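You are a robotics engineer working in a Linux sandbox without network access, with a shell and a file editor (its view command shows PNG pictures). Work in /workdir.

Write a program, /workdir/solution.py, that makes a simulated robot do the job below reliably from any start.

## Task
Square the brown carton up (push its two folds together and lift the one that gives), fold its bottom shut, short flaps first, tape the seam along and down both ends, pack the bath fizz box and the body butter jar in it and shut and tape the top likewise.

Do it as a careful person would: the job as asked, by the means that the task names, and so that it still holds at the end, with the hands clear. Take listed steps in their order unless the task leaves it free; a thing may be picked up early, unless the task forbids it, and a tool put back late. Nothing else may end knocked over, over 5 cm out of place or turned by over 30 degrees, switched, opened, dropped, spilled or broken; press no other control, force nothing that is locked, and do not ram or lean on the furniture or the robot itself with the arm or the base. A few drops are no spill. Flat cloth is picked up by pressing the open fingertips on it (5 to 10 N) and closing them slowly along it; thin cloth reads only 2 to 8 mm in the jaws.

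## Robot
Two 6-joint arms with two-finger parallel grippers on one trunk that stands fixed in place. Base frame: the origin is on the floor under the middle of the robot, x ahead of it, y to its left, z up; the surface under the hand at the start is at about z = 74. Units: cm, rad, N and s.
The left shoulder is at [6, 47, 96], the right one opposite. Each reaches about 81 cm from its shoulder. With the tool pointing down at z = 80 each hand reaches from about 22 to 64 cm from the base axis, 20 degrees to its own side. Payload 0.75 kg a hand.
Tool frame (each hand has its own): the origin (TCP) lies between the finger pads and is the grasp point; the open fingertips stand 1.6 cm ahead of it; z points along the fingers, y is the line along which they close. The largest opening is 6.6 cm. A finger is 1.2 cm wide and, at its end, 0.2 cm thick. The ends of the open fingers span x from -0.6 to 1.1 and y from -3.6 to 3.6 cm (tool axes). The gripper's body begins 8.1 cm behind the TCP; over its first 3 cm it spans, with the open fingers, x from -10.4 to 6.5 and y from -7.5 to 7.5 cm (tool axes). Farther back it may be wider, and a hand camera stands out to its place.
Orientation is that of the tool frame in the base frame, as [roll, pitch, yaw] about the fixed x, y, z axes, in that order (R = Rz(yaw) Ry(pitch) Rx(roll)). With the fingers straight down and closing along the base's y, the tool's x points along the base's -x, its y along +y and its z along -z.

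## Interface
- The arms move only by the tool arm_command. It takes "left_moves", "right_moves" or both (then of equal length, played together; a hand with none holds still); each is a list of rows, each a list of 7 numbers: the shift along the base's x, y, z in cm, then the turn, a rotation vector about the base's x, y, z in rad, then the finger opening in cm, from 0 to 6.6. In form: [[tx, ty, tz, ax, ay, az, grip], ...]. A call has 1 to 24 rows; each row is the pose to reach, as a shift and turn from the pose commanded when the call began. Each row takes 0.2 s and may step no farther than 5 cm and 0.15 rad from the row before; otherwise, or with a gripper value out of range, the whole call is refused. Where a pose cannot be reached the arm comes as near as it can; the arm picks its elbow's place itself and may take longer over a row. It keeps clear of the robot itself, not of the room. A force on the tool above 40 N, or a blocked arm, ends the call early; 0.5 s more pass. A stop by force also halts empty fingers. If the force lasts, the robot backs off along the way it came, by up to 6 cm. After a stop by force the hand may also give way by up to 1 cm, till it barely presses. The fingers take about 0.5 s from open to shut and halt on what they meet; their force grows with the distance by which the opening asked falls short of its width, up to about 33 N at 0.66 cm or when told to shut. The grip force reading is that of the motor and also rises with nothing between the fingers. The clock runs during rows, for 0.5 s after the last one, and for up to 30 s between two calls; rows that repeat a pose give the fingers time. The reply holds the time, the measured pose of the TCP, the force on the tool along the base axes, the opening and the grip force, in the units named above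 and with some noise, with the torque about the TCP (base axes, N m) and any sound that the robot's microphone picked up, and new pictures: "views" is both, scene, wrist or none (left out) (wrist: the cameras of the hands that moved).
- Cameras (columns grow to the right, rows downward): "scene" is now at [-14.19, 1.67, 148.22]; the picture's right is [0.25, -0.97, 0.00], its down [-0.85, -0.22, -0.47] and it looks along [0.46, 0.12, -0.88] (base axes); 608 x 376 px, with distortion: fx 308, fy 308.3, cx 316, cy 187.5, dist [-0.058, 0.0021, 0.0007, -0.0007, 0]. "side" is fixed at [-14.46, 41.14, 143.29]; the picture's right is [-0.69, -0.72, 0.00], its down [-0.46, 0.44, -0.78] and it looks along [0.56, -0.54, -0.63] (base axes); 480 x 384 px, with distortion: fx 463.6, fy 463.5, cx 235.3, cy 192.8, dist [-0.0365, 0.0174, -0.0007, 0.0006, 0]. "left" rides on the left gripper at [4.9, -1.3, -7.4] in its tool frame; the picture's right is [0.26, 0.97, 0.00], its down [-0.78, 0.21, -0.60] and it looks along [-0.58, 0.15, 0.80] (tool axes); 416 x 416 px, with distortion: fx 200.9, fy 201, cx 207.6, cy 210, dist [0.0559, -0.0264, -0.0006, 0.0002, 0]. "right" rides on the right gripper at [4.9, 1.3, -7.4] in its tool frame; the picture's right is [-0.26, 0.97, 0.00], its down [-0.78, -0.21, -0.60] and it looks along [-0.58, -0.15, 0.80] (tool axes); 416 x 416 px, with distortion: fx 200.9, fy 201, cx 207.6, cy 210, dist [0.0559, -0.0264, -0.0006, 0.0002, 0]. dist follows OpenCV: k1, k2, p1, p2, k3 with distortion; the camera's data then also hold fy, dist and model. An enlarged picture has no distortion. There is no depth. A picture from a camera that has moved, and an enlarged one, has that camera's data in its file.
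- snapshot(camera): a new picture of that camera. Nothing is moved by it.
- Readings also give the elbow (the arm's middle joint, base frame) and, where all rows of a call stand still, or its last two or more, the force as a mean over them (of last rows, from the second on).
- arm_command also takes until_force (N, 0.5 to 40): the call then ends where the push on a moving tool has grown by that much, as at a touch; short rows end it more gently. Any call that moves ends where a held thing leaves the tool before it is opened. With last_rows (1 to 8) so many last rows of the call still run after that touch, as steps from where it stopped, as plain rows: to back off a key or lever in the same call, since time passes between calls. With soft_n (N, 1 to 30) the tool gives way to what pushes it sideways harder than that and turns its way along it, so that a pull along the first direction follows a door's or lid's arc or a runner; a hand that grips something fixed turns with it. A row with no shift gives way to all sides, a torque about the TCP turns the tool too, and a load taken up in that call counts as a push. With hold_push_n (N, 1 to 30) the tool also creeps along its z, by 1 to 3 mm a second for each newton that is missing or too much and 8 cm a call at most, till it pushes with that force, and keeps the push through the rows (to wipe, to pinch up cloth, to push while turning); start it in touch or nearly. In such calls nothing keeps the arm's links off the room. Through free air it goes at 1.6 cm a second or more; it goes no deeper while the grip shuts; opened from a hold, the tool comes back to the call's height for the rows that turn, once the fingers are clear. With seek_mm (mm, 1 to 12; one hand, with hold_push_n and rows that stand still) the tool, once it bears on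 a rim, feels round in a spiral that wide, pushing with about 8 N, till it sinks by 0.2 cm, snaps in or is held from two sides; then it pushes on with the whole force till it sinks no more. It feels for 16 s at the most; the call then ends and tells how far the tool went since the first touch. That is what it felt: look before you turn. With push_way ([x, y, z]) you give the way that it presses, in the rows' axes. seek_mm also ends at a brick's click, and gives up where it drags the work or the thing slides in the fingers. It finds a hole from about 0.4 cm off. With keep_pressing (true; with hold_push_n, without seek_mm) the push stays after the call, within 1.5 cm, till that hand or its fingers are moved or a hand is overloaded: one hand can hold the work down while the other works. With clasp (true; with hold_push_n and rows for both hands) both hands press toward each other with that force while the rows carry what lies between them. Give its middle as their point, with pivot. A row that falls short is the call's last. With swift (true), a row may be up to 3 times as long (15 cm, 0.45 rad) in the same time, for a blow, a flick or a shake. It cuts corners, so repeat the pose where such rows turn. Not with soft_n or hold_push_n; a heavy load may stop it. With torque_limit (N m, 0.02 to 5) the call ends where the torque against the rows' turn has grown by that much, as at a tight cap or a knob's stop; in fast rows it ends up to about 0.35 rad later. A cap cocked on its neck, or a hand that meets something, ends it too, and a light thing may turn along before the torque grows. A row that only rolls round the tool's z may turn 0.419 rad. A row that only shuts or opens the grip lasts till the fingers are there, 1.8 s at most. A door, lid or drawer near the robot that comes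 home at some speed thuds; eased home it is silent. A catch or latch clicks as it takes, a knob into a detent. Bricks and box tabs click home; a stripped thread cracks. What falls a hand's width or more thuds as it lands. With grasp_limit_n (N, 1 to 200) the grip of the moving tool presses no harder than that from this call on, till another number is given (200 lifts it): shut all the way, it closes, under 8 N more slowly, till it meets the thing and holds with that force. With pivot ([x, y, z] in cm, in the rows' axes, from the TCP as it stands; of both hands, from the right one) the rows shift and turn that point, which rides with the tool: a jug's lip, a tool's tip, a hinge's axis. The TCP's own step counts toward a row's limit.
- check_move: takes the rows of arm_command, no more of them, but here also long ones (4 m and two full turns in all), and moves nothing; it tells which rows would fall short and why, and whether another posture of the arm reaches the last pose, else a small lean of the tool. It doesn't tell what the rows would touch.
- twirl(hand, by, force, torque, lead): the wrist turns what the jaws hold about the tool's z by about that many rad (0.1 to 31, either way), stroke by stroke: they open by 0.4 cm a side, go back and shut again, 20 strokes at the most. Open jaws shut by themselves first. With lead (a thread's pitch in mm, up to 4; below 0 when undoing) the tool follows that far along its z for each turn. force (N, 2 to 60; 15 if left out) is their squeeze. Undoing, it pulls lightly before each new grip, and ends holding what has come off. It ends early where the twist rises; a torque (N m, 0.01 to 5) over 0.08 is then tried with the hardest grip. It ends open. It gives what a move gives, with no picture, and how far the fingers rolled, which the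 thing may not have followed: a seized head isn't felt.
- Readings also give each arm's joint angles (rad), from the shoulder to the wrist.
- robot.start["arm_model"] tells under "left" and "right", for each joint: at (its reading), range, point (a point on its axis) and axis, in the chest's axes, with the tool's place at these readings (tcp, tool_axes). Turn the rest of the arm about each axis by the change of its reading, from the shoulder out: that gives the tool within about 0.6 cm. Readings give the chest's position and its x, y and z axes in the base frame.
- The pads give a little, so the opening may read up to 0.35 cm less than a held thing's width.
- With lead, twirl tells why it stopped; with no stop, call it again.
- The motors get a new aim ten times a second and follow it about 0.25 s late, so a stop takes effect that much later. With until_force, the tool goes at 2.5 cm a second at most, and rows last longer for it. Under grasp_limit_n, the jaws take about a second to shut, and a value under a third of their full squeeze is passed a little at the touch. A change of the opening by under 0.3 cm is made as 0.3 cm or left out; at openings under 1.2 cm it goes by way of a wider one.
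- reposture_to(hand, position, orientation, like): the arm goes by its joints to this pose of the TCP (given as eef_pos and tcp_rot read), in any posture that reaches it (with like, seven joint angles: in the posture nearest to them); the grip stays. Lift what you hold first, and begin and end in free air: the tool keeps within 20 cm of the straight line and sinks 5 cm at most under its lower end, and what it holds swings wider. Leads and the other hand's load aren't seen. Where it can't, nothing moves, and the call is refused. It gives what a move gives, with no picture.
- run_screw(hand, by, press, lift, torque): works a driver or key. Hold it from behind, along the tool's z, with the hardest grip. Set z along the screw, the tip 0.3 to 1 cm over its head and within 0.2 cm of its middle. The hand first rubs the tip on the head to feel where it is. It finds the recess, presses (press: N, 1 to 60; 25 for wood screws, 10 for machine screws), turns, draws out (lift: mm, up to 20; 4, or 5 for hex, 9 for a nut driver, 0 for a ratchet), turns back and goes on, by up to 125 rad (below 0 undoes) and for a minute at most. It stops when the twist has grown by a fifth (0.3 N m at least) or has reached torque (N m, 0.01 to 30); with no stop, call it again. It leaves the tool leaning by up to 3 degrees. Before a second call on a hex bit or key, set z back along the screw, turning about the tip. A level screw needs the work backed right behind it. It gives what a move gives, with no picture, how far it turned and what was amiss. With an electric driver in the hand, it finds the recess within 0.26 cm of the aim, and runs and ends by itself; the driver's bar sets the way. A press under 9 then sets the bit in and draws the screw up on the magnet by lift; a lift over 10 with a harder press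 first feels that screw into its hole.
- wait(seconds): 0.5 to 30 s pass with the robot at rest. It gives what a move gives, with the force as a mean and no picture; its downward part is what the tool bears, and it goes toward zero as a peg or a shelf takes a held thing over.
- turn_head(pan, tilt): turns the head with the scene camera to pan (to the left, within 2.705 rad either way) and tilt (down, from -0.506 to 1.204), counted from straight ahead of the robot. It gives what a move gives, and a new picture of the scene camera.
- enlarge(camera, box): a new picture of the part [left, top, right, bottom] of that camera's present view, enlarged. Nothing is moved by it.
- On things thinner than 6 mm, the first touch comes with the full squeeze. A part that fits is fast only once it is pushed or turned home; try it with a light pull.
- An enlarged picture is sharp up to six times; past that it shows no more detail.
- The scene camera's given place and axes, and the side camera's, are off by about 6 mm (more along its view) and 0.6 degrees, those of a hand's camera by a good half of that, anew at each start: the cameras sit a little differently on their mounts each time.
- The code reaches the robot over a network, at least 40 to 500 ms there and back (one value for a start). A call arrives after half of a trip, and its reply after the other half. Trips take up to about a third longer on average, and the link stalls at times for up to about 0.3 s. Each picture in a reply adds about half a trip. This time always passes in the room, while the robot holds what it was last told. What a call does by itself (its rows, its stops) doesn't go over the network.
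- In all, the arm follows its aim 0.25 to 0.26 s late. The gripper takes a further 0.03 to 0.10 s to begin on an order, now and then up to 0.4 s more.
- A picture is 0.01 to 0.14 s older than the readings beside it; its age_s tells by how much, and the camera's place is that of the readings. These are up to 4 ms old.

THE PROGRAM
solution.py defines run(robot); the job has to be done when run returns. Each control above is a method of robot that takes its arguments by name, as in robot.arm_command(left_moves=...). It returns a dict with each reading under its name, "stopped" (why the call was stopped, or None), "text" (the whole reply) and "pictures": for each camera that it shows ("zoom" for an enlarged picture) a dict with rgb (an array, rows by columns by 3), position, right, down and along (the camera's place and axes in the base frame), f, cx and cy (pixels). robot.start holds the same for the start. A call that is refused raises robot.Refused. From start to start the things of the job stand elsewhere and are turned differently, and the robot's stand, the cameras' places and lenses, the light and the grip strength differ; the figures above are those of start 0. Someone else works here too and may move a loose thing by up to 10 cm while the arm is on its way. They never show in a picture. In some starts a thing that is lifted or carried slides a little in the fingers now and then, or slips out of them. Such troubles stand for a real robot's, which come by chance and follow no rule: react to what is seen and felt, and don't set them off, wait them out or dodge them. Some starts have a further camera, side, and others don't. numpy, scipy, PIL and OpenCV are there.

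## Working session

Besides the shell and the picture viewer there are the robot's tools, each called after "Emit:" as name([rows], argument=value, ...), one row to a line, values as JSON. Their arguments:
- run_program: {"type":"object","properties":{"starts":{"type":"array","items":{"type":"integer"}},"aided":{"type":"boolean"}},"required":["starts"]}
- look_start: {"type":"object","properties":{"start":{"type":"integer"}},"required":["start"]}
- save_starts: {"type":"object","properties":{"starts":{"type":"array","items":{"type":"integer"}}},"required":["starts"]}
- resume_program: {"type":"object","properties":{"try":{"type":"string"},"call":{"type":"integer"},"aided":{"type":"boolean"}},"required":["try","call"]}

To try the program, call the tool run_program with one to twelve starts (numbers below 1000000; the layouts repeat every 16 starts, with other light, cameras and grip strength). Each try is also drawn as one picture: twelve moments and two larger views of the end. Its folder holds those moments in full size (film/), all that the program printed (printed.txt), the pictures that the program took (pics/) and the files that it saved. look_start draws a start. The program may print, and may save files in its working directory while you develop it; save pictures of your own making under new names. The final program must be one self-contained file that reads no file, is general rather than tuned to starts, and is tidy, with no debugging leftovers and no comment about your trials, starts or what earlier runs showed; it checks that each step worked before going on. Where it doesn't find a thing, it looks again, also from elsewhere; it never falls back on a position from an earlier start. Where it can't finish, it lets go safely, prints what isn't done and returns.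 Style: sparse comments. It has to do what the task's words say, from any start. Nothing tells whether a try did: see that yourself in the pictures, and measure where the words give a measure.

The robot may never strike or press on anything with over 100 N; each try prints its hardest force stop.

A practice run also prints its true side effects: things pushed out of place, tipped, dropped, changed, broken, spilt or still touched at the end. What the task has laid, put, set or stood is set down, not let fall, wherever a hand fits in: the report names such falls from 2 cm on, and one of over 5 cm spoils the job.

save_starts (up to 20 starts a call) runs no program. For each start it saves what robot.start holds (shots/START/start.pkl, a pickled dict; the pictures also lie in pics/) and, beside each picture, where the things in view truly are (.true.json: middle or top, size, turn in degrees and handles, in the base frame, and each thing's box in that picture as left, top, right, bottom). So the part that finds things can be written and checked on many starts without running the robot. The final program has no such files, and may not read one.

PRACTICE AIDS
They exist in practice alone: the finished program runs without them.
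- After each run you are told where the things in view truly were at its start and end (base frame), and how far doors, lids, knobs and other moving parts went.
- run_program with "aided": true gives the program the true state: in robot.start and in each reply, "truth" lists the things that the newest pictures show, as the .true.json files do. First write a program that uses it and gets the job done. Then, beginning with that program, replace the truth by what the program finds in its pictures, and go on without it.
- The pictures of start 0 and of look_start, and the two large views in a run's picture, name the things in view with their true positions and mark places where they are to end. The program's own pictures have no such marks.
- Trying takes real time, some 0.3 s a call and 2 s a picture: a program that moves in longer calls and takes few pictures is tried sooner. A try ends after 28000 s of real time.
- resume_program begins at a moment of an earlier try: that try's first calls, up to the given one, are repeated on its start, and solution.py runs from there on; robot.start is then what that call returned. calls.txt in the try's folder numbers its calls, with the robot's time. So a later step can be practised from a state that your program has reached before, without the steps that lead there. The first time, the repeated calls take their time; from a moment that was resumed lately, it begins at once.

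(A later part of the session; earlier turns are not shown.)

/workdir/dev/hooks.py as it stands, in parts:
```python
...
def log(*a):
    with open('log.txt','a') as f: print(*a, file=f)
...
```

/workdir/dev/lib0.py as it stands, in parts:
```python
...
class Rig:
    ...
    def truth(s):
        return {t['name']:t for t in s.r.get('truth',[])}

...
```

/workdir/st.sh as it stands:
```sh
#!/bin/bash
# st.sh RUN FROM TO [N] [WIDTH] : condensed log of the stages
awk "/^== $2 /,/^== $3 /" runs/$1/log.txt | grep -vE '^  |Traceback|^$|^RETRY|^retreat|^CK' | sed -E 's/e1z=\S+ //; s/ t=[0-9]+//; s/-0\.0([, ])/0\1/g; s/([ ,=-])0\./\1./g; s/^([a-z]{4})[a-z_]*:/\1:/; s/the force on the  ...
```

```bash
cd /workdir && cat dev/core.py
```

```text
from contextlib import suppress
from dataclasses import dataclass, replace

import cv2
import numpy as np
from scipy.optimize import least_squares
from scipy.spatial.transform import Rotation as Rot

HANDS = ('left', 'right')
X, Y, Z = np.eye(3)
TIP = 1.6
STIFFNESS = np.array([130, 300, 400, 45, 80, 30]) * 100


class Trouble(Exception):
    """A step that cannot be carried out."""


class Stopped(Trouble):
    """A move that ended on force."""


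class Dropped(Trouble):
    """A held thing has left the fingers."""


def vec(*v):
    return np.array(v, float)


def unit(v):
    v = np.asarray(v, float)
    return v / np.linalg.norm(v)


def expm(w):
    return cv2.Rodrigues(np.asarray(w, float))[0]


def logm(R):
    return Rot.from_matrix(R).as_rotvec()


def turn(axis, deg):
    return expm(unit(axis) * np.radians(deg))


def heading(deg):
    return turn(Z, deg) @ X


def frame(z, x=None, y=None):
    z = unit(z)
    if x is None:
        x = np.cross(y, z)
    x = unit(x - z * (x @ z))
    return np.column_stack([x, np.cross(z, x), z])


DOWN = frame(-Z, y=Y)


def about_y(a):
    return expm(Y * a)


def about_z(a):
    return expm(Z * a)


class Arm:
    """Kinematics of one arm, and the lag that friction gives its joints."""

    def __init__(self, start, side):
        model = start['arm_model'][side]
        self.used = [i for i, a in enumerate(model['axis']) if np.any(a)]
        points = np.array(model['point'])[self.used] + start['chest position']
        self.limits = np.array(model['range'])[self.used]
        self.shoulder = points[1]
        self.upper = np.linalg.norm(points[2] - points[1])
        self.fore = np.linalg.norm(points[4] - points[2])
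        self.hand = np.linalg.norm(vec(*model['tcp']) + start['chest position'] - points[4])
        upper, ahead = points[2] - points[1], np.cross(model['axis'][self.used[1]], Z)
        self.crook = np.arctan2(upper @ ahead, upper[2]) - model['at'][self.used[1]]
        self.sense = np.sign(model['axis'][0][2])
        self.grip = start[side + '_opening']
        self.trim = np.zeros((2, 6))
        self.load = None

    def links(self, q):
        """Elbow, wrist, and the tool's position and orientation."""
        s = self.sense
        base = about_z(s * q[0])
        fore = base @ about_y(q[1] + q[2])
        R = fore @ about_z(s * q[3]) @ about_y(q[4]) @ about_z(s * q[5])
        elbow = self.shoulder + self.upper * (base @ about_y(q[1] + self.crook))[:, 2]
        wrist = elbow + self.fore * fore[:, 2]
        return elbow, wrist, wrist + self.hand * R[:, 2], R

    def fk(self, q):
        return self.links(q)[2:]

    def ik(self, p, R, bend=1, roll=0.0):
        """Joints with the wrist bent the given way, or None. The last one may stop a little short."""
        w = p - self.hand * R[:, 2] - self.shoulder
        d, a, b = np.linalg.norm(w), self.upper, self.fore
        if not 10 < d < a + b - 0.5:
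            return None
        aim, drop = np.arctan2(w[1], w[0]), np.arccos(w[2] / d)
        q2 = drop - np.arccos((a * a + d * d - b * b) / (2 * a * d)) - self.crook
        pitch = drop + np.arccos((b * b + d * d - a * a) / (2 * b * d))
        M = (about_z(aim) @ about_y(pitch)).T @ R
        s = self.sense
        q = vec(s * aim, q2, pitch - q2, s * np.arctan2(bend * M[1, 2], bend * M[0, 2]),
                bend * np.arccos(np.clip(M[2, 2], -1, 1)), s * np.arctan2(bend * M[2, 1], -bend * M[2, 0]))
        limit = self.limits[5, 1] - 0.05
        q[5] = np.clip(min((k for k in q[5] + 2 * np.pi * np.arange(-1, 2) if abs(k) < limit + 0.35),
                           key=lambda k: abs(k - roll)), -limit, limit)
        return q if self.slack(q) > 0.04 else None

    def within(self, p, R, grip):
        """Draws a pose that is a little too far away back toward the shoulder."""
        back = unit(self.shoulder + self.hand * R[:, 2] - p)
        for d in np.arange(0, 4, 0.25):
            if self.nearest(p + (d - 0.25) * back, R, self.q) is not None:
                return p + d * back, R, grip
        return p, R, grip

    def slack(self, q):
        return min((q - self.limits[:, 0]).min(), (self.limits[:, 1] - q).min())

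    def nearest(self, p, R, q):
        found = [s for s in (self.ik(p, R, 1, q[5]), self.ik(p, R, -1, q[5])) if s is not None]
        return min(found, key=lambda s: np.abs(s - q).max(), default=None)

    def sag(self, q):
        """How far the joints give under what the hand carries."""
        if not self.load:
            return 0
        weight, point = self.load
        heights = np.array([p[2] + R[2] @ point for p, R in map(self.fk, q + np.eye(7, 6) / 1e4)])
        return 1e4 * (heights[:6] - heights[6]) * weight / STIFFNESS

    def lag_band(self, q):
        reach = np.hypot(*(self.links(q)[1] - self.shoulder)[:2])
        return vec((-4, 1, -3, -6, -5, -6), (3, 8 + 0.8 * reach, 17, 3, 6, 4)) / 1e3 + self.trim


class Rig:
    """Cartesian moves of both arms, with their friction made up for."""

    def __init__(self, robot):
        self.robot = robot
        self.read = robot.start
        self.heard = ''
        self.cams = dict(robot.start.get('pictures') or {})
        self.arm = {h: Arm(robot.start, h) for h in HANDS}
        for h in HANDS:
            self.sync(h)

    def pos(self, h):
        return vec(*self.read[h + '_eef_pos'])

    def rot(self, h):
        return Rot.from_euler('xyz', self.read[h + '_tcp_rot']).as_matrix()

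    def tip(self, h):
        return self.pos(h) + TIP * self.rot(h)[:, 2]

    def joints(self, h):
        return np.array(self.read[h + '_joint angles'])[self.arm[h].used]

    def force(self, h):
        return vec(*self.read[h + '_force'])

    def opening(self, h):
        return self.read[h + '_opening']

    def lag(self, h):
        return self.pos(h) - self.arm[h].p

    def take(self, reply):
        if 'left_eef_pos' in reply:
            self.read = reply
        self.cams.update(reply.get('pictures') or {})
        self.heard += str(reply.get('heard') or '')
        return reply

    def sync(self, h):
        """After a stop the arm holds where it is."""
        a = self.arm[h]
        a.q = self.joints(h)
        a.off = np.mean(a.lag_band(a.q), axis=0)
        a.p, a.R = a.fk(a.q)
        a.sent = a.fk(a.q - a.off + a.sag(a.q))

    def repose(self, h, q=None):
        """Goes to these joints by the robot's own means; the commanded pose is then known."""
        a = self.arm[h]
        q = self.joints(h) if q is None else q
        p, R = a.fk(q)
        like = np.zeros(7)
        like[a.used] = q
        self.take(self.robot.reposture_to(hand=h, position=p.tolist(), like=like.tolist(),
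                                          orientation=Rot.from_matrix(R).as_euler('xyz').tolist()))
        self.sync(h)
        a.sent, a.off = (p, R), a.q - q

    def stretch(self, start, aim, speed, spin, free):
        """Joints, row by row: along a straight line, or (`free`) by the joints."""
        ends = {h: self.arm[h].fk(q) for h, q in start.items()}
        swing = {h: logm(aim[h][1] @ ends[h][1].T) for h in start}

        def joints(h, k, near):
            a, (p, R) = self.arm[h], ends[h]
            if free:
                q = a.ik(*aim[h][:2], np.sign(start[h][4]), start[h][5])
                q = None if q is None else start[h] + (q - start[h]) * k
            else:
                q = a.nearest(p + (aim[h][0] - p) * k, expm(swing[h] * k) @ R, near)
            if q is None:
                raise Trouble(f'the {h} hand cannot reach {np.round(aim[h][0])}')
            return q

        n = max(max(np.linalg.norm(aim[h][0] - ends[h][0]) / speed,
                    np.linalg.norm(swing[h]) / spin) for h in start)
        n = max(1, int(np.ceil(n / 0.2 - 1e-3)))
        rows, done, todo = [start], 0.0, [k / n for k in range(n, 0, -1)]
        while todo:
            row = {h: joints(h, todo[-1], rows[-1][h]) for h in start}
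            if max(np.abs(row[h] - rows[-1][h]).max() for h in start) < 0.22:
                rows.append(row)
                done = todo.pop()
            elif todo[-1] - done > 0.002:
                todo.append((done + todo[-1]) / 2)
            else:
                raise Trouble('a wrist would have to flip over')
        return rows[1:]

    def plan(self, paths, speed, spin, free):
        """Rows of (aim, joints, lag, pose to send, grip) for each hand."""
        rows = {h: [] for h in paths}
        last = {h: (self.arm[h].p, self.arm[h].R, self.arm[h].grip) for h in paths}
        q, off = ({h: getattr(self.arm[h], key) for h in paths} for key in ('q', 'off'))
        for step in zip(*paths.values()):
            last = {h: self.arm[h].within(*(old if new is None else new for new, old in zip(s, last[h])))
                    for h, s in zip(paths, step)}
            for row in self.stretch(dict(q), last, speed, spin, free):
                for h, new in row.items():
                    a = self.arm[h]
                    low, high = a.lag_band(new)
                    off[h] = np.clip(off[h] - 6 * (new - q[h]), np.minimum(low, off[h]), np.maximum(high, off[h]))
                    q[h] = new
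                    rows[h].append((a.fk(new), new, off[h], a.fk(new - off[h] + a.sag(new)), last[h][2]))
        return rows

    def move(self, paths, speed=14.0, spin=0.55, free=False, **options):
        """Follows lists of (position, orientation, grip), None for 'as it is'. False if stopped."""
        for h in paths if free else ():
            self.arm[h].trim[:] = 0
        rows = self.plan(paths, min(speed, 20), min(spin, 0.65), free)
        sent = {h: self.arm[h].sent for h in rows}
        ready = []
        for step in zip(*rows.values()):
            step = dict(zip(rows, step))
            swing = {h: logm(r[3][1] @ sent[h][1].T) for h, r in step.items()}
            n = int(max(max(np.linalg.norm(r[3][0] - sent[h][0]) / 4.9, np.linalg.norm(swing[h]) / 0.148)
                        for h, r in step.items())) + 1
            for k in range(1, n + 1):
                ready.append({h: (*r[:3], (sent[h][0] + (r[3][0] - sent[h][0]) * k / n,
                                           expm(swing[h] * k / n) @ sent[h][1]), *r[4:])
                              for h, r in step.items()})
            sent = {h: r[3] for h, r in step.items()}
        for i in range(0, len(ready), 24):
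            part = ready[i:i + 24]
            moves = {h + '_moves': [[*(r[h][3][0] - self.arm[h].sent[0]).tolist(),
                                     *logm(r[h][3][1] @ self.arm[h].sent[1].T).tolist(),
                                     float(np.clip(r[h][4], 0, 6.6))] for r in part] for h in rows}
            reply = self.take(self.robot.arm_command(**moves, **options))
            for h, r in part[-1].items():
                a = self.arm[h]
                (a.p, a.R), a.q, a.off, a.sent, a.grip = r
            short = [h for h in rows if any(k.startswith(h + ' hand out of reach') for k in reply)]
            if reply['stopped'] or short:
                for h in HANDS if reply['stopped'] else short:
                    self.sync(h)
                return False
        return True

    def swing(self, poses, bend, **options):
        """Goes by the joints to poses with the wrists bent the given way."""
        before, after = {}, {}
        for h, (p, R, grip) in poses.items():
            a = self.arm[h]
            q = a.ik(p, R, bend)
            if q is None:
                raise Trouble(f'the {h} hand cannot reach {np.round(p)}')
            if a.q[4] * bend < 0:
                ways = np.clip((bend * vec(-0.3, 0.3) - a.q[4]) / (q[4] - a.q[4]), 0, 1)
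                near, after[h] = (a.q + (q - a.q) * k for k in ways)
                before[h] = [(*a.fk(near), grip)]
        if before:
            self.move(before, free=True, **options)
        for h, q in after.items():
            self.repose(h, q)
        return self.move({h: [pose] for h, pose in poses.items()}, free=True, **options)

    def go(self, h, p=None, R=None, grip=None, **options):
        return self.move({h: [(p, R, grip)]}, **options)

    def shift(self, h, d, **options):
        return self.go(h, self.arm[h].p + d, **options)

    def settle(self, *hands):
        """In free air: takes up what the hands are still off their aims."""
        for h in hands:
            a = self.arm[h]
            now = self.joints(h)
            band, lag = a.lag_band(now), a.off + now - a.q
            for edge, out in enumerate((-1, 1)):
                beyond = out * (lag - band[edge])
                a.trim[edge] += out * np.where(beyond > 0, beyond, beyond / 2 * (out * (a.off - band[edge]) > -1e-4))
            a.q, a.off = now, lag
        self.move({h: [(None, None, None)] for h in hands})


def project(cam, points):
    d = np.asarray(points, float) - cam['position']
    depth = np.maximum(d @ cam['along'], 1)
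    x, y = d @ cam['right'] / depth, d @ cam['down'] / depth
    if 'dist' in cam:
        k1, k2, p1, p2, k3 = cam['dist']
        r2 = np.minimum(x * x + y * y, 2)
        s = 1 + k1 * r2 + k2 * r2 ** 2 + k3 * r2 ** 3
        x, y = (x * s + 2 * p1 * x * y + p2 * (r2 + 2 * x * x),
                y * s + p1 * (r2 + 2 * y * y) + 2 * p2 * x * y)
    return np.stack([cam['cx'] + cam['f'] * x, cam['cy'] + cam.get('fy', cam['f']) * y], -1)
```

```bash
cd /workdir && ./st.sh 081_start36 3 4 50 170; echo; grep -n "left the tool" runs/0[78]*/log.txt | cut -c1-60 | head -20; grep -h "left the tool" runs/081_start36/log.txt | tail -1 | cut -c1-400
```

```text
== 3 fold_three_flaps
SEE carton splay:2 32,-6,-15,1,-2,6,-1,1 err -.1,-.1,-.2,-.9 F-2,6,-1,1
spla:12 c=32.4,-6.0 y-15 th=92 F[0 0 0 0] | l -.2,4.5,12.9 e=-.2,-.1,-.2 F=-10,14,-7 | r -.1,-4.8,13.3 e=.0,.0,.1 F=-6,-9,-3 
SEE carton splay:13 32,-6,-15,1,-2,6,-1,1 err -.1,-.1,-.2,-1.0 F-2,6,-1,1
spla:14 c=32.4,-6.2,86.0 y-15 th=92 F[0 -0 0 0] | l -.3,4.6,5.0 e=-.2,-.1,-.2 F=2,-2,4 | r -.3,-4.6,5.3 e=-.1,.1,.1 F=1,1,5 
spla:15 c=32.4,-6.2,86.0 y-15 F[-0 -2 0 0] | l -.3,4.7,5.0 e=-.1,.0,-.2 F=-8,9,-5 | r -.2,-4.7,5.2 e=0,0,0 F=1,4,7 
spla:16 c=32.0,-6.9 y-15 F[-94 -99 0 0] | l -.1,13.9,-.1 e=-.1,-.2,.4 F=2,-2,9 | r .2,-12.3,-.3 e=.0,.1,.2 F=1,1,10 
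spla:17 c=32.1,-6.8 y-15 F[-47 -50 0 0] | l 0,12.3,13.4 e=.0,-.1,-.1 F=-0,1,-6 | r .1,-10.9,13.7 e=0,-.1,.2 F=2,1,-6 
spla:18 c=32.1,-6.8 y-15 F[-47 -50 0 0] | l -11.2,25.0,16.1 e=-.2,.2,.5 F=8,-9,4 | r 1.6,-22.0,15.8 e=-.2,.0,.2 F=8,7,4 
SEE carton splay:19 32,-7,-15,1,-48,-48,-1,1 err -.1,0,.0,-.3 F-1,2,-1,1
fold:3 c=32.1,-6.8 y-15 F[-47 -50 0 0] | l -10.1,3.1,14.3 e=0,-.1,-.1 F=-2,13,-4 | r 13.2,-3.9,10.9 e=.1,.1,0 F=-11,-8,-3 
SEE carton fold_short_flaps:4 32,-7,-15,1,-48,-48,-1,1 err -.1,.0,.1,-.3 F-1,2,-1,1
fold:5 c=32.1,-6.8 y-15 F[-47 -50 0 0] | l -10.3,-.3,1.5 e=-.2,0,-.2 F=0,-2,5 | r 13.2,-.3,5.7 e=.1,.1,-.1 F=-11,-9,-1 
fold:6 c=32.1,-6.8 y-15 F[-47 -50 0 0] | l -10.4,-.3,1.4 e=-.3,-.1,-.3 F=-2,6,-5 | r 13.2,-.3,5.8 e=.1,.1,0 F=14,9,1 
fold:7 c=32.1,-6.8 y-15 F[-47 -50 0 0] | l -8.3,-.3,1.4 e=-.2,0,-.1 F=-3,12,1 
fold:8 c=30.8,-6.5 y-15 th=92 F[-47 -49 70 0] | r 10.1,.3,-.6 e=.3,.3,1.0 F=3,0,10 
fold:9 c=30.8,-6.5 y-15 th=92 F[-47 -49 75 0] | l -7.7,0,7.5 e=-.1,.0,.2 F=-1,1,-6 
fold:10 c=31.1,-5.8 y-20 th=96 F[-47 -49 77 81] | l -1.2,.8,2.4 e=-.6,-.7,.6 F=-1,-9,14 
SEE carton fold_short_flaps:11 31,-6,-18,0,-48,-48,85,90 err .1,.1,1.8,-5.9 F-1,1,8,9
fold:12 c=31.6,-5.3 y-22 th=92 F[-47 -49 78 104] | l .1,1.8,-.3 e=-.2,-.3,.3 F=-7,11,3 
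SEE carton fold_short_flaps:13 32,-5,-22,0,-48,-48,85,90 err 0,0,.6,-2.5 F-1,1,7,-14
fold:14 c=32.6,-5.6 y-25 th=92 F[-54 -49 84 108] | l .2,1.9,-1.3 e=-.6,-.4,.4 F=-11,14,5 
fold:15 c=33.0,-5.6 y-25 th=92 F[-54 -49 83 108] | r 10.5,-7.5,9.1 e=-.1,-.2,.2 F=11,7,0 
fold:16 c=33.0,-5.6 y-25 th=92 F[-54 -49 83 108] | r 6.5,-16.6,11.5 e=-.2,.1,.6 F=8,3,3 
SEE carton fold_short_flaps:17 33,-5,-24,0,-50,-49,100,101 err .0,.1,.5,-2.2 F4,-0,16,-7
fold:4 c=33.0,-5.6 y-25 th=92 F[-54 -49 83 108] | r 7.2,-16.8,10.9 e=-.3,-.1,.7 F=9,5,2 
fold:5 c=33.0,-5.6 y-25 th=92 F[-54 -49 83 108] | r 7.3,-15.3,6.9 e=-.2,-.2,0 F=1,-1,5 
fold:6 c=33.0,-5.6 y-25 th=92 F[-54 -49 83 108] | r 7.4,-15.0,7.0 e=.0,.0,0 F=-7,-5,-0 
fold:7 c=33.0,-5.6 y-25 th=92 F[-54 -49 83 108] | r 7.5,-11.8,4.1 e=.1,.0,-.1 F=-7,-6,1 
fold:8 c=33.0,-5.6 y-25 th=92 F[-54 -49 83 108] | r 7.5,-11.7,4.0 e=.2,.1,-.1 F=1,1,4 o=3.2/0 
fold:10 c=34.6,-5.2,86.0 y-31 th=93 F[-56 -50 48 109] | l .5,2.6,-1.6 e=-.3,-.6,.7 F=-7,4,6 
fold:11 c=34.8,-5.0,86.0 y-31 th=93 F[-58 -52 48 111] | l .5,2.8,-2.0 e=0,-.2,.3 F=0,-9,10 
fold:12 c=35.4,-3.2 y-27 th=87 F[-60 7 48 113] | r 6.7,-6.6,4.4 e=0,0,0 F=-1,-2,1 o=.4/2  STOP row 19 (right hand): the held thing left the tool; the commanded pose is no
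Stopped: stopped in row 19 (right hand): the held thing left the tool; the commanded pose is now the measured one
SEE carton splay:2 32,2,-113,0,7,32,120,12 err -1.8,3.8,-92.6,-1.1 F54,43,72,-55
CLAMP splay:12 1.7 28,3,104
Trouble: the left hand cannot reach [ 36.  -. 104.]
SEE carton splay:2 32,2,-111,0,8,52,120,12 err -1.8,4.0,-90.6,-1.1 F55,63,71,-55
CLAMP splay:12 1.5 28,3,104
Trouble: the left hand cannot reach [ 36.   . 104.]
SEE carton splay:2 32,2,-111,0,8,56,118,12 err -1.8,4.0,-90.8,-1.1 F55,68,70,-55
CLAMP splay:12 1.5 28,3,104
FAILED n.py", line 880, in both
Trouble: the left hand cannot reach [ 36.   . 104.]

runs/079_start36/log.txt:247:fold_right_flap:11 t=415 c=33.3
runs/079_start36/log.txt:255:<run_path>.Stopped: stopped in 
runs/081_start36/log.txt:141:fold_right_flap:12 t=248 c=35.4
runs/081_start36/log.txt:150:<run_path>.Stopped: stopped in 
runs/081_start40/log.txt:441:retreat:-845 t=854 c=37.8,2.9,7
runs/081_start40/log.txt:506:retreat:-845 t=984 c=38.5,2.2,7
runs/081_start46/log.txt:370:fold_right_flap:22 t=613 c=36.6
runs/081_start46/log.txt:379:<run_path>.Stopped: stopped in 
runs/081_start47/log.txt:357:fold_right_flap:22 t=614 c=38.3
runs/081_start47/log.txt:366:<run_path>.Stopped: stopped in 
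<run_path>.Stopped: stopped in row 19 (right hand): the held thing left the tool; the commanded pose is now the measured one
```

```bash
cd /workdir && for s in 40 46 47; do echo "#### $s"; ./st.sh 081_start$s 10 11 62 150 | sed -n '/^fold:7/,$p' | grep -v "^SEE" | awk '/^retr|^spla|^Trouble|^Stopped/{exit} {print}'; done; echo "#### 45"; ./st.sh 081_start45 3 4 62 150 | sed -n '/^fold:7/,$p' | grep -v "^SEE" | awk '/^retr|^spla|^Trouble|^Stopped/{exit} {print}'
```

```text
#### 40
fold:7 c=36.5,-4.1 y-19 F[-48 -50 -1 0] | l -8.2,-.5,1.5 e=-.3,-.1,.1 F=-7,13,1 
fold:8 c=36.4,-4.4 y-20 F[-48 -49 4 0] | r 8.6,.3,-1.1 e=0,.1,.5 F=9,2,14 
fold:9 c=36.4,-4.4 y-20 F[-48 -49 4 0] | l -8.8,0,7.4 e=-.1,.1,.1 F=-0,1,-8 
fold:10 c=36.5,-4.4 y-20 F[-48 -49 4 90] | l -2.0,2.1,2.1 e=-.3,-.4,.4 F=-1,-4,7 
fold:12 c=36.5,-4.4 y-20 F[-48 -49 4 101] | l 1.0,2.3,-.3 e=.1,-.1,.3 F=-8,11,4 
fold:14 c=36.5,-4.4 y-20 F[-48 -49 4 102] | l 2.1,2.3,-1.3 e=.2,-.1,.4 F=-7,12,4 
fold:15 c=36.5,-4.4 y-20 F[-48 -49 6 102] | r 11.8,-8.0,9.0 e=.0,-.1,.1 F=15,7,-2 
fold:16 c=36.5,-4.4 y-20 F[-48 -49 6 102] | r 7.6,-16.9,11.7 e=.1,0,.8 F=10,4,-1 
fold:4 c=36.5,-4.4 y-20 F[-48 -49 6 102] | r 7.5,-17.2,10.3 e=.0,-.1,.1 F=1,2,6 
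fold:5 c=36.5,-4.4 y-20 F[-48 -49 6 102] | r 7.6,-15.7,7.0 e=.1,-.1,.1 F=1,-1,5 
fold:6 c=36.5,-4.4 y-20 F[-48 -49 6 102] | r 7.4,-15.6,6.8 e=0,.0,-.2 F=-8,-4,2 
fold:7 c=36.5,-4.4 y-20 F[-48 -49 6 102] | r 7.4,-12.3,4.0 e=-.1,.1,-.1 F=-8,-5,4 
fold:8 c=36.5,-4.4 y-20 F[-48 -49 6 102] | r 7.5,-12.4,3.9 e=0,0,-.2 F=-4,-1,3 o=2.6/0 
fold:10 c=36.5,-4.4 y-20 F[-48 -46 6 107] | l 2.4,3.8,-2.4 e=-.1,0,-.1 F=5,-10,2 
fold:11 c=36.4,-4.3 y-20 F[-48 -47 6 108] | l 2.4,3.8,-2.5 e=-.1,.1,-.2 F=8,-16,-3 
fold:12 c=36.2,-2.5 y-15 F[-48 3 6 101] | r 8.7,-7.1,5.4 e=.6,-.7,.8 F=-15,-23,8 o=.5/5 
fold:15 c=35.9,-.3 y-8 F[-46 3 5 97] | l 3.9,1.8,-2.1 e=.3,.2,.2 F=10,-12,-3 | r 8.3,-7.2,4.5 e=.5,-.4,.4 F=-6,-12,8 o=.5/5 
fold:16 c=35.9,-.2 y-7 F[-46 3 5 97] | r 7.9,-5.2,4.1 e=0,-.4,.1 F=14,13,1 
fold:17 c=36.4,.3 y-4 F[-43 3 3 96] | r 7.9,-6.0,2.3 e=.6,-.8,.4 F=2,-9,15 
fold:22 c=37.9,2.4 y3 F[-23 -17 5 90] | r 7.6,-6.7,.5 e=1.8,-1.7,0 F=-11,-27,8 
#### 46
fold:7 c=36.2,-5.0 y-18 th=87 F[-49 -45 -0 -0] | l -7.8,-.3,1.2 e=0,-.1,-.2 F=-5,13,2 
fold:8 c=36.0,-5.1 y-19 th=87 F[-49 -45 4 -0] | r 9.2,.4,-.9 e=.2,.1,.7 F=10,1,16 
fold:9 c=36.0,-5.1 y-19 th=87 F[-49 -45 4 -0] | l -8.4,0,7.5 e=.1,-.1,.2 F=-0,-0,-8 
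fold:10 c=36.2,-5.1 y-18 th=87 F[-49 -45 7 91] | l -2.0,1.8,1.8 e=-.7,-.7,.1 F=-3,-5,10 
fold:12 c=36.1,-5.1 y-18 th=87 F[-49 -45 7 102] | l 1.1,2.2,-.7 e=.1,-.4,-.1 F=-7,12,5 
fold:14 c=36.1,-5.1 y-18 th=87 F[-49 -45 7 103] | l 2.2,2.3,-1.7 e=.2,-.3,.0 F=-7,11,6 
fold:15 c=36.1,-5.1 y-18 th=87 F[-49 -45 6 103] | r 11.9,-7.5,8.9 e=.1,.0,.1 F=16,8,-2 
fold:16 c=36.1,-5.1 y-18 th=87 F[-49 -45 6 103] | r 7.8,-16.6,11.6 e=.1,-.1,.7 F=11,5,-2 
fold:4 c=36.1,-5.1 y-18 th=87 F[-49 -45 6 103] | r 7.7,-16.3,10.8 e=.1,.1,.1 F=1,1,5 
fold:5 c=36.1,-5.1 y-18 th=87 F[-49 -45 6 103] | r 7.5,-15.0,7.3 e=-.2,-.1,-.1 F=3,-1,4 
fold:6 c=36.1,-5.1 y-18 th=87 F[-49 -45 6 103] | r 7.7,-14.8,7.2 e=.0,.1,-.2 F=-10,-3,1 
fold:7 c=36.1,-5.1 y-18 th=87 F[-49 -45 6 103] | r 7.7,-11.9,4.3 e=0,-.1,-.1 F=-8,-5,2 
fold:8 c=36.1,-5.1 y-18 th=87 F[-49 -45 6 103] | r 7.8,-12.0,4.2 e=.1,-.1,-.2 F=-2,-2,4 o=3.1/0 
fold:10 c=36.1,-5.1 y-18 th=87 F[-49 -49 6 109] | l 2.3,3.8,-2.8 e=-.3,-.2,-.6 F=7,-16,-3 
fold:11 c=36.2,-4.9 y-19 th=87 F[-49 -49 6 107] | l 2.4,3.9,-2.6 e=.0,.1,-.3 F=8,-14,-6 
fold:12 c=35.9,-2.6 y-13 th=87 F[-48 2 6 93] | r 8.8,-7.5,5.2 e=.6,-.6,.5 F=-14,-21,6 o=.5/4 
fold:15 c=35.5,-.2 y-5 th=87 F[-48 2 6 90] | l 4.2,1.6,-2.0 e=.6,.3,.3 F=10,-11,-5 | r 8.6,-7.5,4.4 e=.8,-.5,.4 F=-4,-9,9 o=.5/4 
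fold:16 c=35.6,0 y-3 th=87 F[-48 2 6 90] | r 8.0,-5.6,4.1 e=.2,-.3,.0 F=14,14,-1 
fold:17 c=36.0,.4 y-1 th=87 F[-46 1 4 89] | r 7.9,-5.9,1.9 e=.6,-.3,.0 F=-1,-9,8 
fold:22 c=36.6,1.2 y3 th=87 F[-38 -19 6 87] | r 7.7,-6.8,1.0 e=.0,0,0 F=0,-1,-1  STOP row 3 (right hand): the held thing left the tool; the commanded 
#### 47
fold:7 c=37.1,-4.7 y-15 F[-46 -47 0 -1] | l -8.2,-.3,1.2 e=-.2,.1,-.2 F=-5,12,3 
fold:8 c=36.5,-4.7 y-16 F[-46 -47 5 -1] | r 9.5,.1,-.5 e=.3,.0,1.1 F=9,0,19 
fold:9 c=36.4,-4.7 y-16 F[-46 -47 4 -1] | l -8.4,.0,7.2 e=-.1,.1,-.1 F=-1,0,-7 
fold:10 c=36.5,-4.7 y-15 F[-46 -47 5 85] | l -1.3,2.0,2.2 e=-.2,-.5,.5 F=-0,-4,6 
fold:12 c=36.5,-4.7 y-15 F[-46 -47 5 100] | l .7,2.2,-.3 e=.0,-.3,.3 F=-7,12,6 
fold:14 c=36.5,-4.7 y-15 F[-46 -47 5 102] | l 1.7,2.2,-1.4 e=-.1,-.2,.3 F=-7,11,7 
fold:15 c=36.5,-4.7 y-15 F[-46 -47 5 102] | r 11.6,-7.7,9.1 e=0,-.1,.2 F=16,8,-2 
fold:16 c=36.5,-4.7 y-15 F[-46 -47 5 102] | r 7.5,-16.7,11.6 e=.0,-.1,.7 F=12,4,-2 
fold:4 c=36.5,-4.7 y-15 F[-46 -47 5 102] | r 7.5,-16.4,10.9 e=.1,-.1,.0 F=1,0,6 
fold:5 c=36.5,-4.7 y-15 F[-46 -47 5 102] | r 7.4,-15.0,7.4 e=0,0,0 F=2,0,5 
fold:6 c=36.5,-4.7 y-15 F[-46 -47 5 102] | r 7.4,-15.0,7.3 e=0,-.1,-.1 F=-1,-2,-0 
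fold:7 c=36.5,-4.7 y-15 F[-46 -47 5 102] | r 7.5,-11.8,4.6 e=.1,0,.1 F=-7,-5,3 
fold:8 c=36.5,-4.7 y-15 F[-46 -47 5 102] | r 7.7,-12.0,4.5 e=.3,-.1,.1 F=-3,-1,3 o=2.9/0 
fold:10 c=36.5,-4.7 y-15 F[-46 -47 5 104] | l 2.3,3.8,-2.0 e=.0,-.1,.2 F=8,-16,-3 
fold:11 c=36.5,-4.7 y-15 F[-46 -47 5 103] | l 2.5,4.0,-2.0 e=.2,0,.3 F=-6,11,3 
fold:12 c=36.3,-2.7 y-9 F[-46 3 5 97] | r 8.5,-7.8,5.1 e=.8,-1.2,.5 F=-12,-21,6 o=.6/5 
fold:15 c=36.5,-.5 y-1 F[-43 3 5 94] | l 3.4,1.5,-1.5 e=.7,.0,.7 F=7,-8,-1 | r 7.8,-7.8,4.3 e=1.0,-.9,.2 F=-8,-18,5 o=.6/4 
fold:16 c=36.8,-.3 y1 F[-42 3 5 94] | r 7.0,-5.8,4.0 e=.4,-.7,0 F=15,11,2 
fold:17 c=37.2,.2 y4 F[-39 3 5 94] | r 6.9,-6.2,2.1 e=.9,-.9,.2 F=0,-10,10 
fold:22 c=38.3,1.9 y11 F[-27 -16 5 92] | r 6.7,-7.0,.7 e=0,.1,0 F=-2,-1,1  STOP row 6 (right hand): the held thing left the tool; the commanded pose i
#### 45
fold:7 c=32.6,-6.2 y-15 th=93 F[-45 -47 0 0] | l -7.9,-.4,1.1 e=0,.0,-.3 F=-4,12,0 
fold:8 c=32.1,-6.3 y-15 F[-45 -47 75 0] | r 9.2,.2,-1.0 e=0,.3,.6 F=6,2,10 
fold:9 c=32.1,-6.3 y-15 F[-45 -47 76 0] | l -8.2,.0,7.5 e=.0,0,.2 F=-0,-0,-6 
fold:10 c=32.6,-5.3 y-21 th=93 F[-45 -47 77 85] | l -1.9,.5,2.1 e=-.6,-.6,.4 F=-0,-10,11 
fold:12 c=33.1,-5.0 y-24 th=92 F[-45 -47 80 104] | l .1,1.8,-.5 e=-.2,-.2,.1 F=-10,13,3 
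fold:14 c=34.2,-5.6 y-26 th=92 F[-45 -47 84 108] | l .1,1.8,-1.2 e=-.7,-.5,.5 F=-12,14,8 
fold:15 c=34.5,-5.7 y-26 th=93 F[-47 -47 47 109] | r 10.4,-7.4,9.2 e=0,-.2,.3 F=13,7,0 
fold:16 c=34.5,-5.7 y-26 th=93 F[-48 -47 47 110] | r 6.5,-16.6,11.6 e=-.1,-.1,.7 F=10,4,3 
fold:4 c=34.5,-5.7 y-26 th=93 F[-48 -47 47 110] | r 7.6,-16.7,11.3 e=-.2,-.1,.8 F=10,4,3 
fold:5 c=34.5,-5.7 y-26 th=93 F[-48 -47 47 110] | r 7.6,-15.1,7.3 e=-.1,.0,.1 F=2,-1,6 
fold:6 c=34.5,-5.7 y-26 th=93 F[-48 -47 47 110] | r 7.7,-14.9,7.2 e=.1,.2,.0 F=-9,-3,-4 
fold:7 c=34.5,-5.7 y-26 th=93 F[-48 -47 47 110] | r 7.8,-11.9,4.2 e=.1,-.1,-.1 F=-8,-5,1 
fold:8 c=34.5,-5.7 y-26 th=93 F[-48 -47 47 110] | r 7.9,-11.9,4.1 e=.3,-.1,-.1 F=-2,0,3 o=3.5/0 
fold:10 c=34.8,-5.6 y-27 th=92 F[-48 -48 46 105] | l 2.3,3.7,-2.3 e=.1,-.3,0 F=-8,12,1 
fold:11 c=34.7,-5.6 y-27 th=92 F[-48 -48 45 103] | l 2.3,3.8,-2.0 e=.2,-.2,.3 F=5,-8,-3 
fold:12 c=35.3,-3.1 y-24 th=87 F[-42 5 38 98] | r 8.4,-7.2,4.5 e=.5,-.6,-.1 F=-14,-19,-0 o=.4/4 
fold:15 c=36.4,-1.0,85.7 y-21 th=87 F[-39 5 40 98] pitch=-88 | l 2.9,1.4,-1.4 e=.3,.0,.8 F=5,-6,0 | r 8.2,-7.0,4.2 e=.6,-.5,.1 F=-8,-16,6 o=.5/6 
fold:16 c=36.4,-1.1,86.1 y-21 th=87 F[-39 6 41 97] pitch=-87 | r 7.9,-4.8,4.4 e=.2,-.5,.4 F=13,11,4 
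fold:17 c=37.6,-.4,85.7 y-17 th=87 F[-37 -1 46 97] | r 6.6,-5.7,1.8 e=.3,-.4,-.1 F=-1,-7,7 
```

```bash
cd /workdir && cat dev/things.py && cat lk.py rf.py
```

```text
TABLE = 74.0
SIDE = {'left': 1, 'right': -1}
LYING, BOTTOM_UP, ON_END, TOP_UP = 0, 90, 180, 270
OPEN, SHUT = (0, 0, 0, 0), (90, 90, 90, 90)
ROLLER, GRIP, HELD_AT = vec(23.5, -3.4, 0), vec(5, 0, 0.2), vec(3.7, 0, -0.4)
TIPPED = turn(X, 180) @ turn(Y, 52)


def wrap(deg, period=360):
    return (deg + period / 2) % period - period / 2


def bearing(v):
    return np.degrees(np.arctan2(v[1], v[0]))


@dataclass
class Flat:
    """The flat carton; yaw points from the short panel on top to the long one."""
    mid: np.ndarray
    yaw: float


@dataclass
class Carton:
    """The opened carton. Flaps are the upper left, right, far and near one; 90 is shut."""
    mid: np.ndarray
    yaw: float
    roll: float
    skew: float = 0.0
    flaps: tuple = OPEN

    @property
    def U(self):
        return heading(self.yaw)

    @property
    def V(self):
        return heading(self.yaw + 90)

    def at(self, u, v, h):
        """A point along, across and above the middle of the rim."""
        return self.mid + u * self.U + v * self.V + (h + (15.8 if self.roll == BOTTOM_UP else 8.4)) * Z


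@dataclass
class Good:
    """A thing to pack: the middle of its top, the heading of its length, and its height."""
    top: np.ndarray
    yaw: float
    height: float


def swept(angle, r, off):
    """Inward and upward place of a point r along a flap and `off` outside it."""
    a = np.radians(angle)
    return r * np.sin(a) - off * np.cos(a), r * np.cos(a) + off * np.sin(a)
#!/usr/bin/env python3
"""lk.py RUN [pattern] : list the recorded looks"""
import sys,glob,pickle,re
for f in sorted(glob.glob(f'/workdir/runs/{sys.argv[1]}/look_*.pkl')):
    d=pickle.load(open(f,'rb')); s=f"{f[-7:-4]}:{d['kind']}/{d['tag']}@{d['read']['clock']:.0f}"
    if len(sys.argv)<3 or re.search(sys.argv[2],s): print(s,end='  ')
print()
#!/usr/bin/env python3
import sys,glob,re
for d in sorted(sum([glob.glob(f'runs/{p}*') for p in sys.argv[1:]],[])):
    try: L=open(d+'/log.txt').read().split('\n')
    except: continue
    cur=[];st=''
    def flush():
        if len(cur)<7: return
        def P(l):
            c=re.search(r'c=(\S+),(\S+),\S+ y(\S+)',l); F=re.search(r'F\[(.*?)\]',l); F=F.group(1).split() if F else '????'
            le=re.search(r'\| l (\S+) e=(\S+)',l)
            return float(c.group(1)),float(c.group(2)),int(c.group(3)),F,le
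        A=[P(l) for l in cur]; x0,y0,w0=A[0][:3]
        s=f'{d[5:8]}_{d[14:]} {st:>2} sh {A[4][3][2]}/{A[4][3][3]}>{A[5][3][2]}/{A[5][3][3]} '+(f'l {A[5][4].group(1)} e {A[5][4].group(2)}' if A[5][4] else '')+' |'
        for a in A[6:]: s+=f' {a[3][1]}({a[3][2]}/{a[3][3]})y{a[1]-y0:+.1f}w{a[2]-w0:+d}'
        print(s.replace('-0.','-.').replace('+0.','+.').replace(',0.',',.'))
    for l in L:
        if l.startswith('== '): flush(); cur=[]; st=l.split()[1]
        if l.startswith('fold_right_flap') and ' c=' in l:
            if l.startswith('fold_right_flap:4 '): flush(); cur=[]
            cur.append(l)
    flush()
```

```bash
cd /workdir && diff dev/job_078.py dev/job.py | head -40; python3 - <<'E'
import glob,json,os
best={}
for f in sorted(glob.glob('runs/*/truth.jsonl')):
    m=0
    for l in open(f):
        try: d=json.loads(l)
        except: continue
        T=d.get('truth') or []
        if isinstance(T,dict): T=T.values()
        for t in T:
            if isinstance(t,dict) and 'flap' in t.get('name','') and 'now' in t: m=max(m,t['now'])
    best[f.split('/')[1]]=m
print(sorted(best.items(),key=lambda x:-x[1])[:8])
E
```

```text
58c58
<     inside, up = swept(angle, np.interp(angle, (30, 100), (5.9, 4.6)), 0.3)
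---
>     inside, up = swept(angle, np.interp(angle, (30, 60, 100), (5.9, 5.1, 4.6)), 0.3)
60c60
<     return on_end(c, 'right', 10.68 - inside, -0.5, up, np.interp(angle, (15, 60), (1, 5.6)),
---
>     return on_end(c, 'right', 10.68 - inside, -0.5, up, np.interp(angle, (15, 45, 90, 100), (1, 6.6, 6.6, 5.6)),
496,498c496,499
<         self.path('left', on_end(c, 'left', -1.3, 3.8, -3.1), speed=3)
<         self.path('right', *[astride(c, a, np.interp(a, (-90, -10, 42), (90, 10, -8)), 0,
<                                      np.interp(a, (-25, 5), (5.7, 4.8)), 0.18) for a in np.linspace(start, 42, 9)], speed=6)
---
>         self.path('left', on_end(c, 'left', -0.8, 3.8, -3.7), speed=3)
>         rig.settle('left')
>         self.path('right', *[astride(c, a, np.interp(a, (-90, -10, 42), (90, 10, -8)), 0, ahead=0.18)
>                              for a in np.linspace(start, 42, 9)], speed=6)
500,503c501,507
<         self.both({'left': on_end(c, 'left', -1.3, 3.6, -3.1), 'right': astride(c, 44, -6, 0, 4.8, 0.18)}, speed=3)
<         way = ((46, -4, 1.8), (49, 0, 2.4), (52, 4, 3), (55, 9, 3.6), (58, 15, 4.2), (65, 24, 4.5), (78, 35, 4.5), (90, 35, 4.5))
<         self.path('right', *[astride(c, *point, 4.9) for point in way], grasp_limit_n=200, speed=5)
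<         c = self.look((c.flaps[0], 75, 90, 90), (4, 20, 0, 0))
---
>         self.both({'left': on_end(c, 'left', -0.8, 3.8, -3.7), 'right': astride(c, 48, -2, 0, 5.5, 0.18)}, speed=3)
>         self.path('right', astride(c, 52, 6, 4.5, 5.3), grasp_limit_n=200, speed=3)
>         self.path('right', *[astride(c, a, tilt, 4.5, r) for a, tilt, r in
>                              ((58, 15, 5.2), (65, 24, 5.1), (78, 35, 5), (90, 35, 5))], speed=5)
>         before, c = c, self.look((c.flaps[0], 75, 90, 90), (4, 20, 0, 0))
>         if rig.lag('right')[2] > 2 or not stands(c, before, 3, 12, 90):
>             raise Trouble('the right flap jams')
521,522c525
<         self.path('left', raised(on_last_flap(c, 90), -1), speed=3)
<         c = self.look((88, 88, 90, 90), (15, 4, 0, 0))
---
>         c = self.look((85, 88, 90, 90), (15, 4, 0, 0))
524a528
>         self.path('left', on_last_flap(c, 90), raised(on_last_flap(c, 90), -1), speed=3)
528,531c532,534
<         for _ in range(2):
<             if not stands(c, PLACE[c.roll], 1.3, 5, 90):
[('027_start44', 146.3), ('031_start44', 118.6), ('054_start7', 115.2), ('079_start38', 114.3), ('081_start36', 113.0), ('069_start24', 111.9), ('067_start19', 111.3), ('069_start29', 110.4)]
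```

```bash
cd /workdir && ./lk.py 081_start40 'fold_short' ; ./lk.py 081_start36 'fold_short|splay'; cat mont.py; cat > sf.py <<'E'
#!/usr/bin/env python3
"""short flap table"""
import sys,glob,re
for d in sorted(sum([glob.glob(f'runs/{p}*') for p in sys.argv[1:]],[])):
    try: L=open(d+'/log.txt').read().split('\n')
    except: continue
    cur=[];st=''
    def flush():
        if len(cur)<6: return
        def P(l):
            c=re.search(r'c=(\S+),(\S+),\S+ y(\S+)',l); F=re.search(r'F\[(.*?)\]',l); F=F.group(1).split() if F else '????'
            return float(c.group(1)),float(c.group(2)),int(c.group(3)),F
        A=[P(l) for l in cur]; x0,y0,w0=A[0][:3]
        s=f'{d[5:8]}_{d[14:]} {st:>2}'
        last=None
        for a in A[3:]:
            t=f' {a[3][2]}/{a[3][3]}'
            m=f'({a[0]-x0:+.1f},{a[1]-y0:+.1f},{a[2]-w0:+d})'
            if last is None or abs(a[0]-last[0])>.35 or abs(a[1]-last[1])>.35 or abs(a[2]-last[2])>1: t+=m; last=a
            s+=t
        print(s.replace('-0.','-.').replace('+0.','+.').replace('(+.0,+.0,+0)','').replace('-0','0'))
    for l in L:
        if l.startswith('== '): flush(); cur=[]; st=l.split()[1]
        if l.startswith('fold_short_flaps') and ' c=' in l:
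            if l.startswith('fold_short_flaps:3 '): flush(); cur=[]
            cur.append(l)
    flush()
E
chmod +x sf.py; ./sf.py 075 079 081
```

```text
040:carton/fold_short_flaps:4@343  041:carton/fold_short_flaps:11@358  042:carton/fold_short_flaps:13@362  043:carton/fold_short_flaps:17@370  090:carton/fold_short_flaps:4@792  091:carton/fold_short_flaps:11@807  092:carton/fold_short_flaps:13@810  093:carton/fold_short_flaps:17@819  102:carton/fold_short_flaps:4@926  103:carton/fold_short_flaps:11@941  104:carton/fold_short_flaps:13@944  105:carton/fold_short_flaps:17@952  114:carton/fold_short_flaps:4@1056  115:carton/fold_short_flaps:11@1071  116:carton/fold_short_flaps:13@1074  117:carton/fold_short_flaps:17@1083  
025:carton/splay:2@186  026:carton/splay:13@191  027:carton/splay:19@204  028:carton/fold_short_flaps:4@209  029:carton/fold_short_flaps:11@222  030:carton/fold_short_flaps:13@224  031:carton/fold_short_flaps:17@233  032:carton/splay:2@261  033:carton/splay:2@274  034:carton/splay:2@284  
import sys
from PIL import Image, ImageDraw
def mont(files, out, cols=2, scale=1.0):
    ims=[Image.open(f).convert('RGB') for f in files]
    ims=[i.resize((int(i.width*scale),int(i.height*scale)),Image.LANCZOS) for i in ims]
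    w=max(i.width for i in ims); h=max(i.height for i in ims)
    W=Image.new('RGB',(w*cols,h*((len(ims)+cols-1)//cols)))
    for j,im in enumerate(ims):
        ImageDraw.Draw(im).text((3,3),files[j].split('/')[-1][:-4],fill=(255,255,0))
        W.paste(im,((j%cols)*w,(j//cols)*h))
    W.save(out)
if __name__=='__main__':
    mont(sys.argv[4:], sys.argv[1], int(sys.argv[2]), float(sys.argv[3]))
075_23  3 0/0(+.1,+.0,+0) 72/0 73/0 91/89(+.5,+1.3,-6) 98/102 99/103 97/102 97/102
075_23 10 1/0(+.1,+.0,-1) 97/0 98/0 97/87(+.5,+.0,-2) 97/100 97/101 95/101 95/101
075_31  3 0/0 92/0(-.8,+.2,+0) 93/0 94/80(+.6,+.5,-5) 94/102 94/104 92/103 92/103
075_31 10 0/-2 90/-1(-.5,+.2,+1) 90/-1 90/85(+.0,+.1,+1) 90/100 91/102 91/102 91/102
075_33  3 0/1 101/1 102/1 102/86(+.6,+.5,-4) 102/102 102/104 91/103 91/103
075_33 10 0/0 100/0 102/0 101/87 101/102 101/104 92/104 92/104
075_34  3 0/1(+.2,+.0,+0) 75/1(+.1,+.2,+2) 77/1 105/85(+.9,+.3,-1) 106/99 107/101 89/101 89/101
075_34 10 -1/-1 109/-1 110/-1 109/88(+.6,+.1,-2) 109/102 109/104 94/104 94/104
079_35  3 0/0 97/0(-.8,+.0,-1) 98/0 98/84(-.3,+.5,-4) 99/99 99/101 93/101 93/101
079_35 10 0/0 96/0 97/0 97/86 97/98 97/99 94/99 94/99
079_36  3 0/0 81/0(-1.1,+.4,+1) 83/0 84/82(-.5,+.8,-4) 86/102 88/102 88/102 88/102
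079_36  3 51/61(+.4,-.2,+1) 67/61(+.6,+.3,+1) 86/60(+.6,+.2,-1) 88/87 88/101 88/101 87/101 87/101
079_36  3 52/61(+.4,-.2,+0) 67/60(+.6,+.4,+0) 67/60 82/87(+.7,+.7,-3) 85/101 87/101 87/101 87/101
079_36 10 -1/-1 77/-1(-.7,+.3,+0) 78/-1 80/85 82/100 87/100 86/100 86/100
079_37  3 0/0(+.1,+.0,+0) 85/0 88/0 89/86(+.4,+.4,-2) 89/102 92/103 92/103 92/103
079_37 10 0/0(+.1,-.1,+0) 86/0 87/0 89/89(+.5,+.3,+1) 89/101 92/102 92/102 92/102
079_38  3 0/0 98/0(-.8,-.1,+2) 101/0 101/84(+.7,+.1,-1) 101/103 101/106 90/105 90/105
079_38  3 59/62 75/63(+.6,+.7,+0) 76/62 76/95(+.9,+1.3,-3) 75/104 85/114(+1.3,+1.0,-3) 59/111(+1.9,+.9,-7) 59/111
079_39  3 0/0(+.2,-.1,+0) 72/0(+.4,+.3,-1) 72/0 71/85(+.6,+1.3,-6) 94/101(+.6,+1.2,-8) 96/100 94/100 94/100
079_39 10 0/0(+.1,+.0,+0) 98/0 98/0 98/88(+.5,+.0,+0) 98/99 98/101 95/100 95/100
079_39 10 57/69(+.3,-.1,+0) 99/69 99/59 99/91 99/99 99/101 97/101 97/101
079_40  3 0/1(+.2,-.1,+1) 80/1 81/1(+.0,-.3,-1) 83/89(+.8,+.8,-7) 84/101 91/102 91/102 91/102
079_40 10 -2/-1(+.1,+.0,+0) 79/-1 79/-1 79/90 83/101 90/102 90/102 90/102
079_41  3 0/0 92/0 93/0 93/85(+.6,+.6,-3) 93/101 93/104 93/103 93/103
079_41 10 0/0 90/0 90/0 91/89(+.7,+.5,+0) 91/102 94/102 94/102 94/101
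079_42  3 0/0(+.1,+.0,+0) 95/0 96/0 97/86(+.4,+.4,-3) 97/100 97/101 95/101 95/101
081_36  3 0/0 70/0(-1.3,+.3,+0) 75/0 77/81(-1.0,+1.0,-5) 78/104(-.5,+1.5,-7) 84/108(+.5,+1.2,-10) 83/108(+.9,+1.2,-10) 83/108
081_38  3 0/0 99/0(-.7,-.4,+3) 100/0 99/85(+.5,+.1,-1) 99/101 99/105 88/104 88/104
081_38 10 0/-2 103/-1(-.7,+.0,-1) 104/-1 105/89 105/104 105/104 87/104 87/104
081_40  3 0/0(+.2,-.1,+0) 79/0 80/0 82/90(+.6,+.9,-9) 84/102 92/103 92/103 93/103
081_40 10 -1/0(+.1,-.1,+0) 4/0 4/0 4/90 4/101 4/102 6/102 6/102
081_40 10 6/66(+.3,-.2,+0) 5/66 5/63 5/92 5/101 5/102 6/102 6/102
081_40 10 6/65(+.1,-.1,+0) 4/66 4/63 4/91 4/101 4/103 6/102 6/102
081_43  3 0/1 90/1 90/1(-.4,+.1,+1) 91/86(+.2,+.6,-3) 91/102 92/104 92/104 92/104
081_43 10 1/0 89/0 89/0 90/90 90/104 93/105 93/105 93/105
081_45  3 0/0 75/0(-.5,-.1,+0) 76/0 77/85(+.0,+.9,-6) 80/104(+.5,+1.2,-9) 84/108(+1.6,+.6,-11) 47/109 47/110
081_45  3 47/65 83/65 83/65 83/88 84/102 91/106(+.6,-.2,+0) 91/106 91/106
081_46  3 0/0 83/0(-.4,-.1,+0) 84/0 85/86(+.2,+.8,-6) 86/102(+.6,+1.2,-9) 88/102 88/102 88/102
081_46 10 0/0 4/0 4/0 7/91 7/102 7/103 6/103 6/103
081_46 10 6/67 6/68 6/63 6/91 6/101 6/102 6/102 6/102
081_47  3 0/0 90/0(-1.2,+.1,-1) 91/0 91/88(-1.1,+.5,-3) 91/104 93/105 93/105 93/105
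081_47 10 0/-1 5/-1(-.6,+.0,-1) 4/-1 5/85 5/100 5/102 5/102 5/102
081_47 10 5/64 6/66(-.6,+.2,+0) 6/61 6/89 6/101 6/102 6/102 6/102
081_47 10 -7/65 92/66(-.5,+.1,+0) 92/62 92/88 92/101 92/103 91/103 91/103
```

```bash
cd /workdir && python3 - <<'E'
import json
last=None
for l in open('runs/027_start44/truth.jsonl'):
    d=json.loads(l); T=d.get('truth') or []
    if isinstance(T,dict): T=T.values()
    s={t['name'].replace('brown carton ','').replace(' flap',''):round(t['now']) for t in T if 'flap' in t.get('name','') and 'now' in t and abs(t['now'])>3}
    if s!=last: print(d['tag'],round(d['t']),s)
    last=s
E
python3 - <<'E'
import cv2,numpy as np
ims=[cv2.imread(f'/workdir/runs/081_start40/img_{n:03d}.png') for n in (41,43,91,93)]
print([i.shape for i in ims])
ims=[cv2.resize(i,(560,int(560*i.shape[0]/i.shape[1]))) for i in ims]
h=max(i.shape[0] for i in ims); ims=[np.pad(i,((0,h-i.shape[0]),(0,0),(0,0))) for i in ims]
cv2.imwrite('/tmp/a.png',np.vstack([np.hstack(ims[:2]),np.hstack(ims[2:])]))
E
```

```text
begin 191 {'right bottom': 67, 'left bottom': 62}
f 90 198 {'left bottom': 78, 'right bottom': 93}
f 135 202 {'right bottom': 133, 'left bottom': 125}
back 204 {'right bottom': 74, 'left bottom': 69}
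f 90 206 {'right bottom': 93, 'left bottom': 80}
f 150 212 {'right bottom': 146, 'left bottom': 141}
back 214 {'right bottom': 82, 'left bottom': 78}
held 0 o=2.74,2.7 gf=1.7,2.9 222 {'right bottom': 136, 'left bottom': 125}
back 224 {'right bottom': 82, 'left bottom': 78}
held 15 o=2.77,2.74 gf=1.5,1.7 246 {'right bottom': 138, 'left bottom': 123}
back 249 {'left bottom': 78, 'right bottom': 82}
f 0 282 {'back bottom': 5, 'front bottom': 4, 'left bottom': 78, 'right bottom': 82}
f 15 284 {'back bottom': 14, 'front bottom': 12, 'left bottom': 79, 'right bottom': 82}
f 30 285 {'back bottom': 18, 'front bottom': 14, 'left bottom': 79, 'right bottom': 82}
f 45 287 {'back bottom': 17, 'front bottom': 14, 'left bottom': 80, 'right bottom': 82}
back 294 {'back bottom': 12, 'front bottom': 14, 'left bottom': 80, 'right bottom': 82}
[(378, 608, 3), (378, 608, 3), (378, 608, 3), (378, 608, 3)]
```

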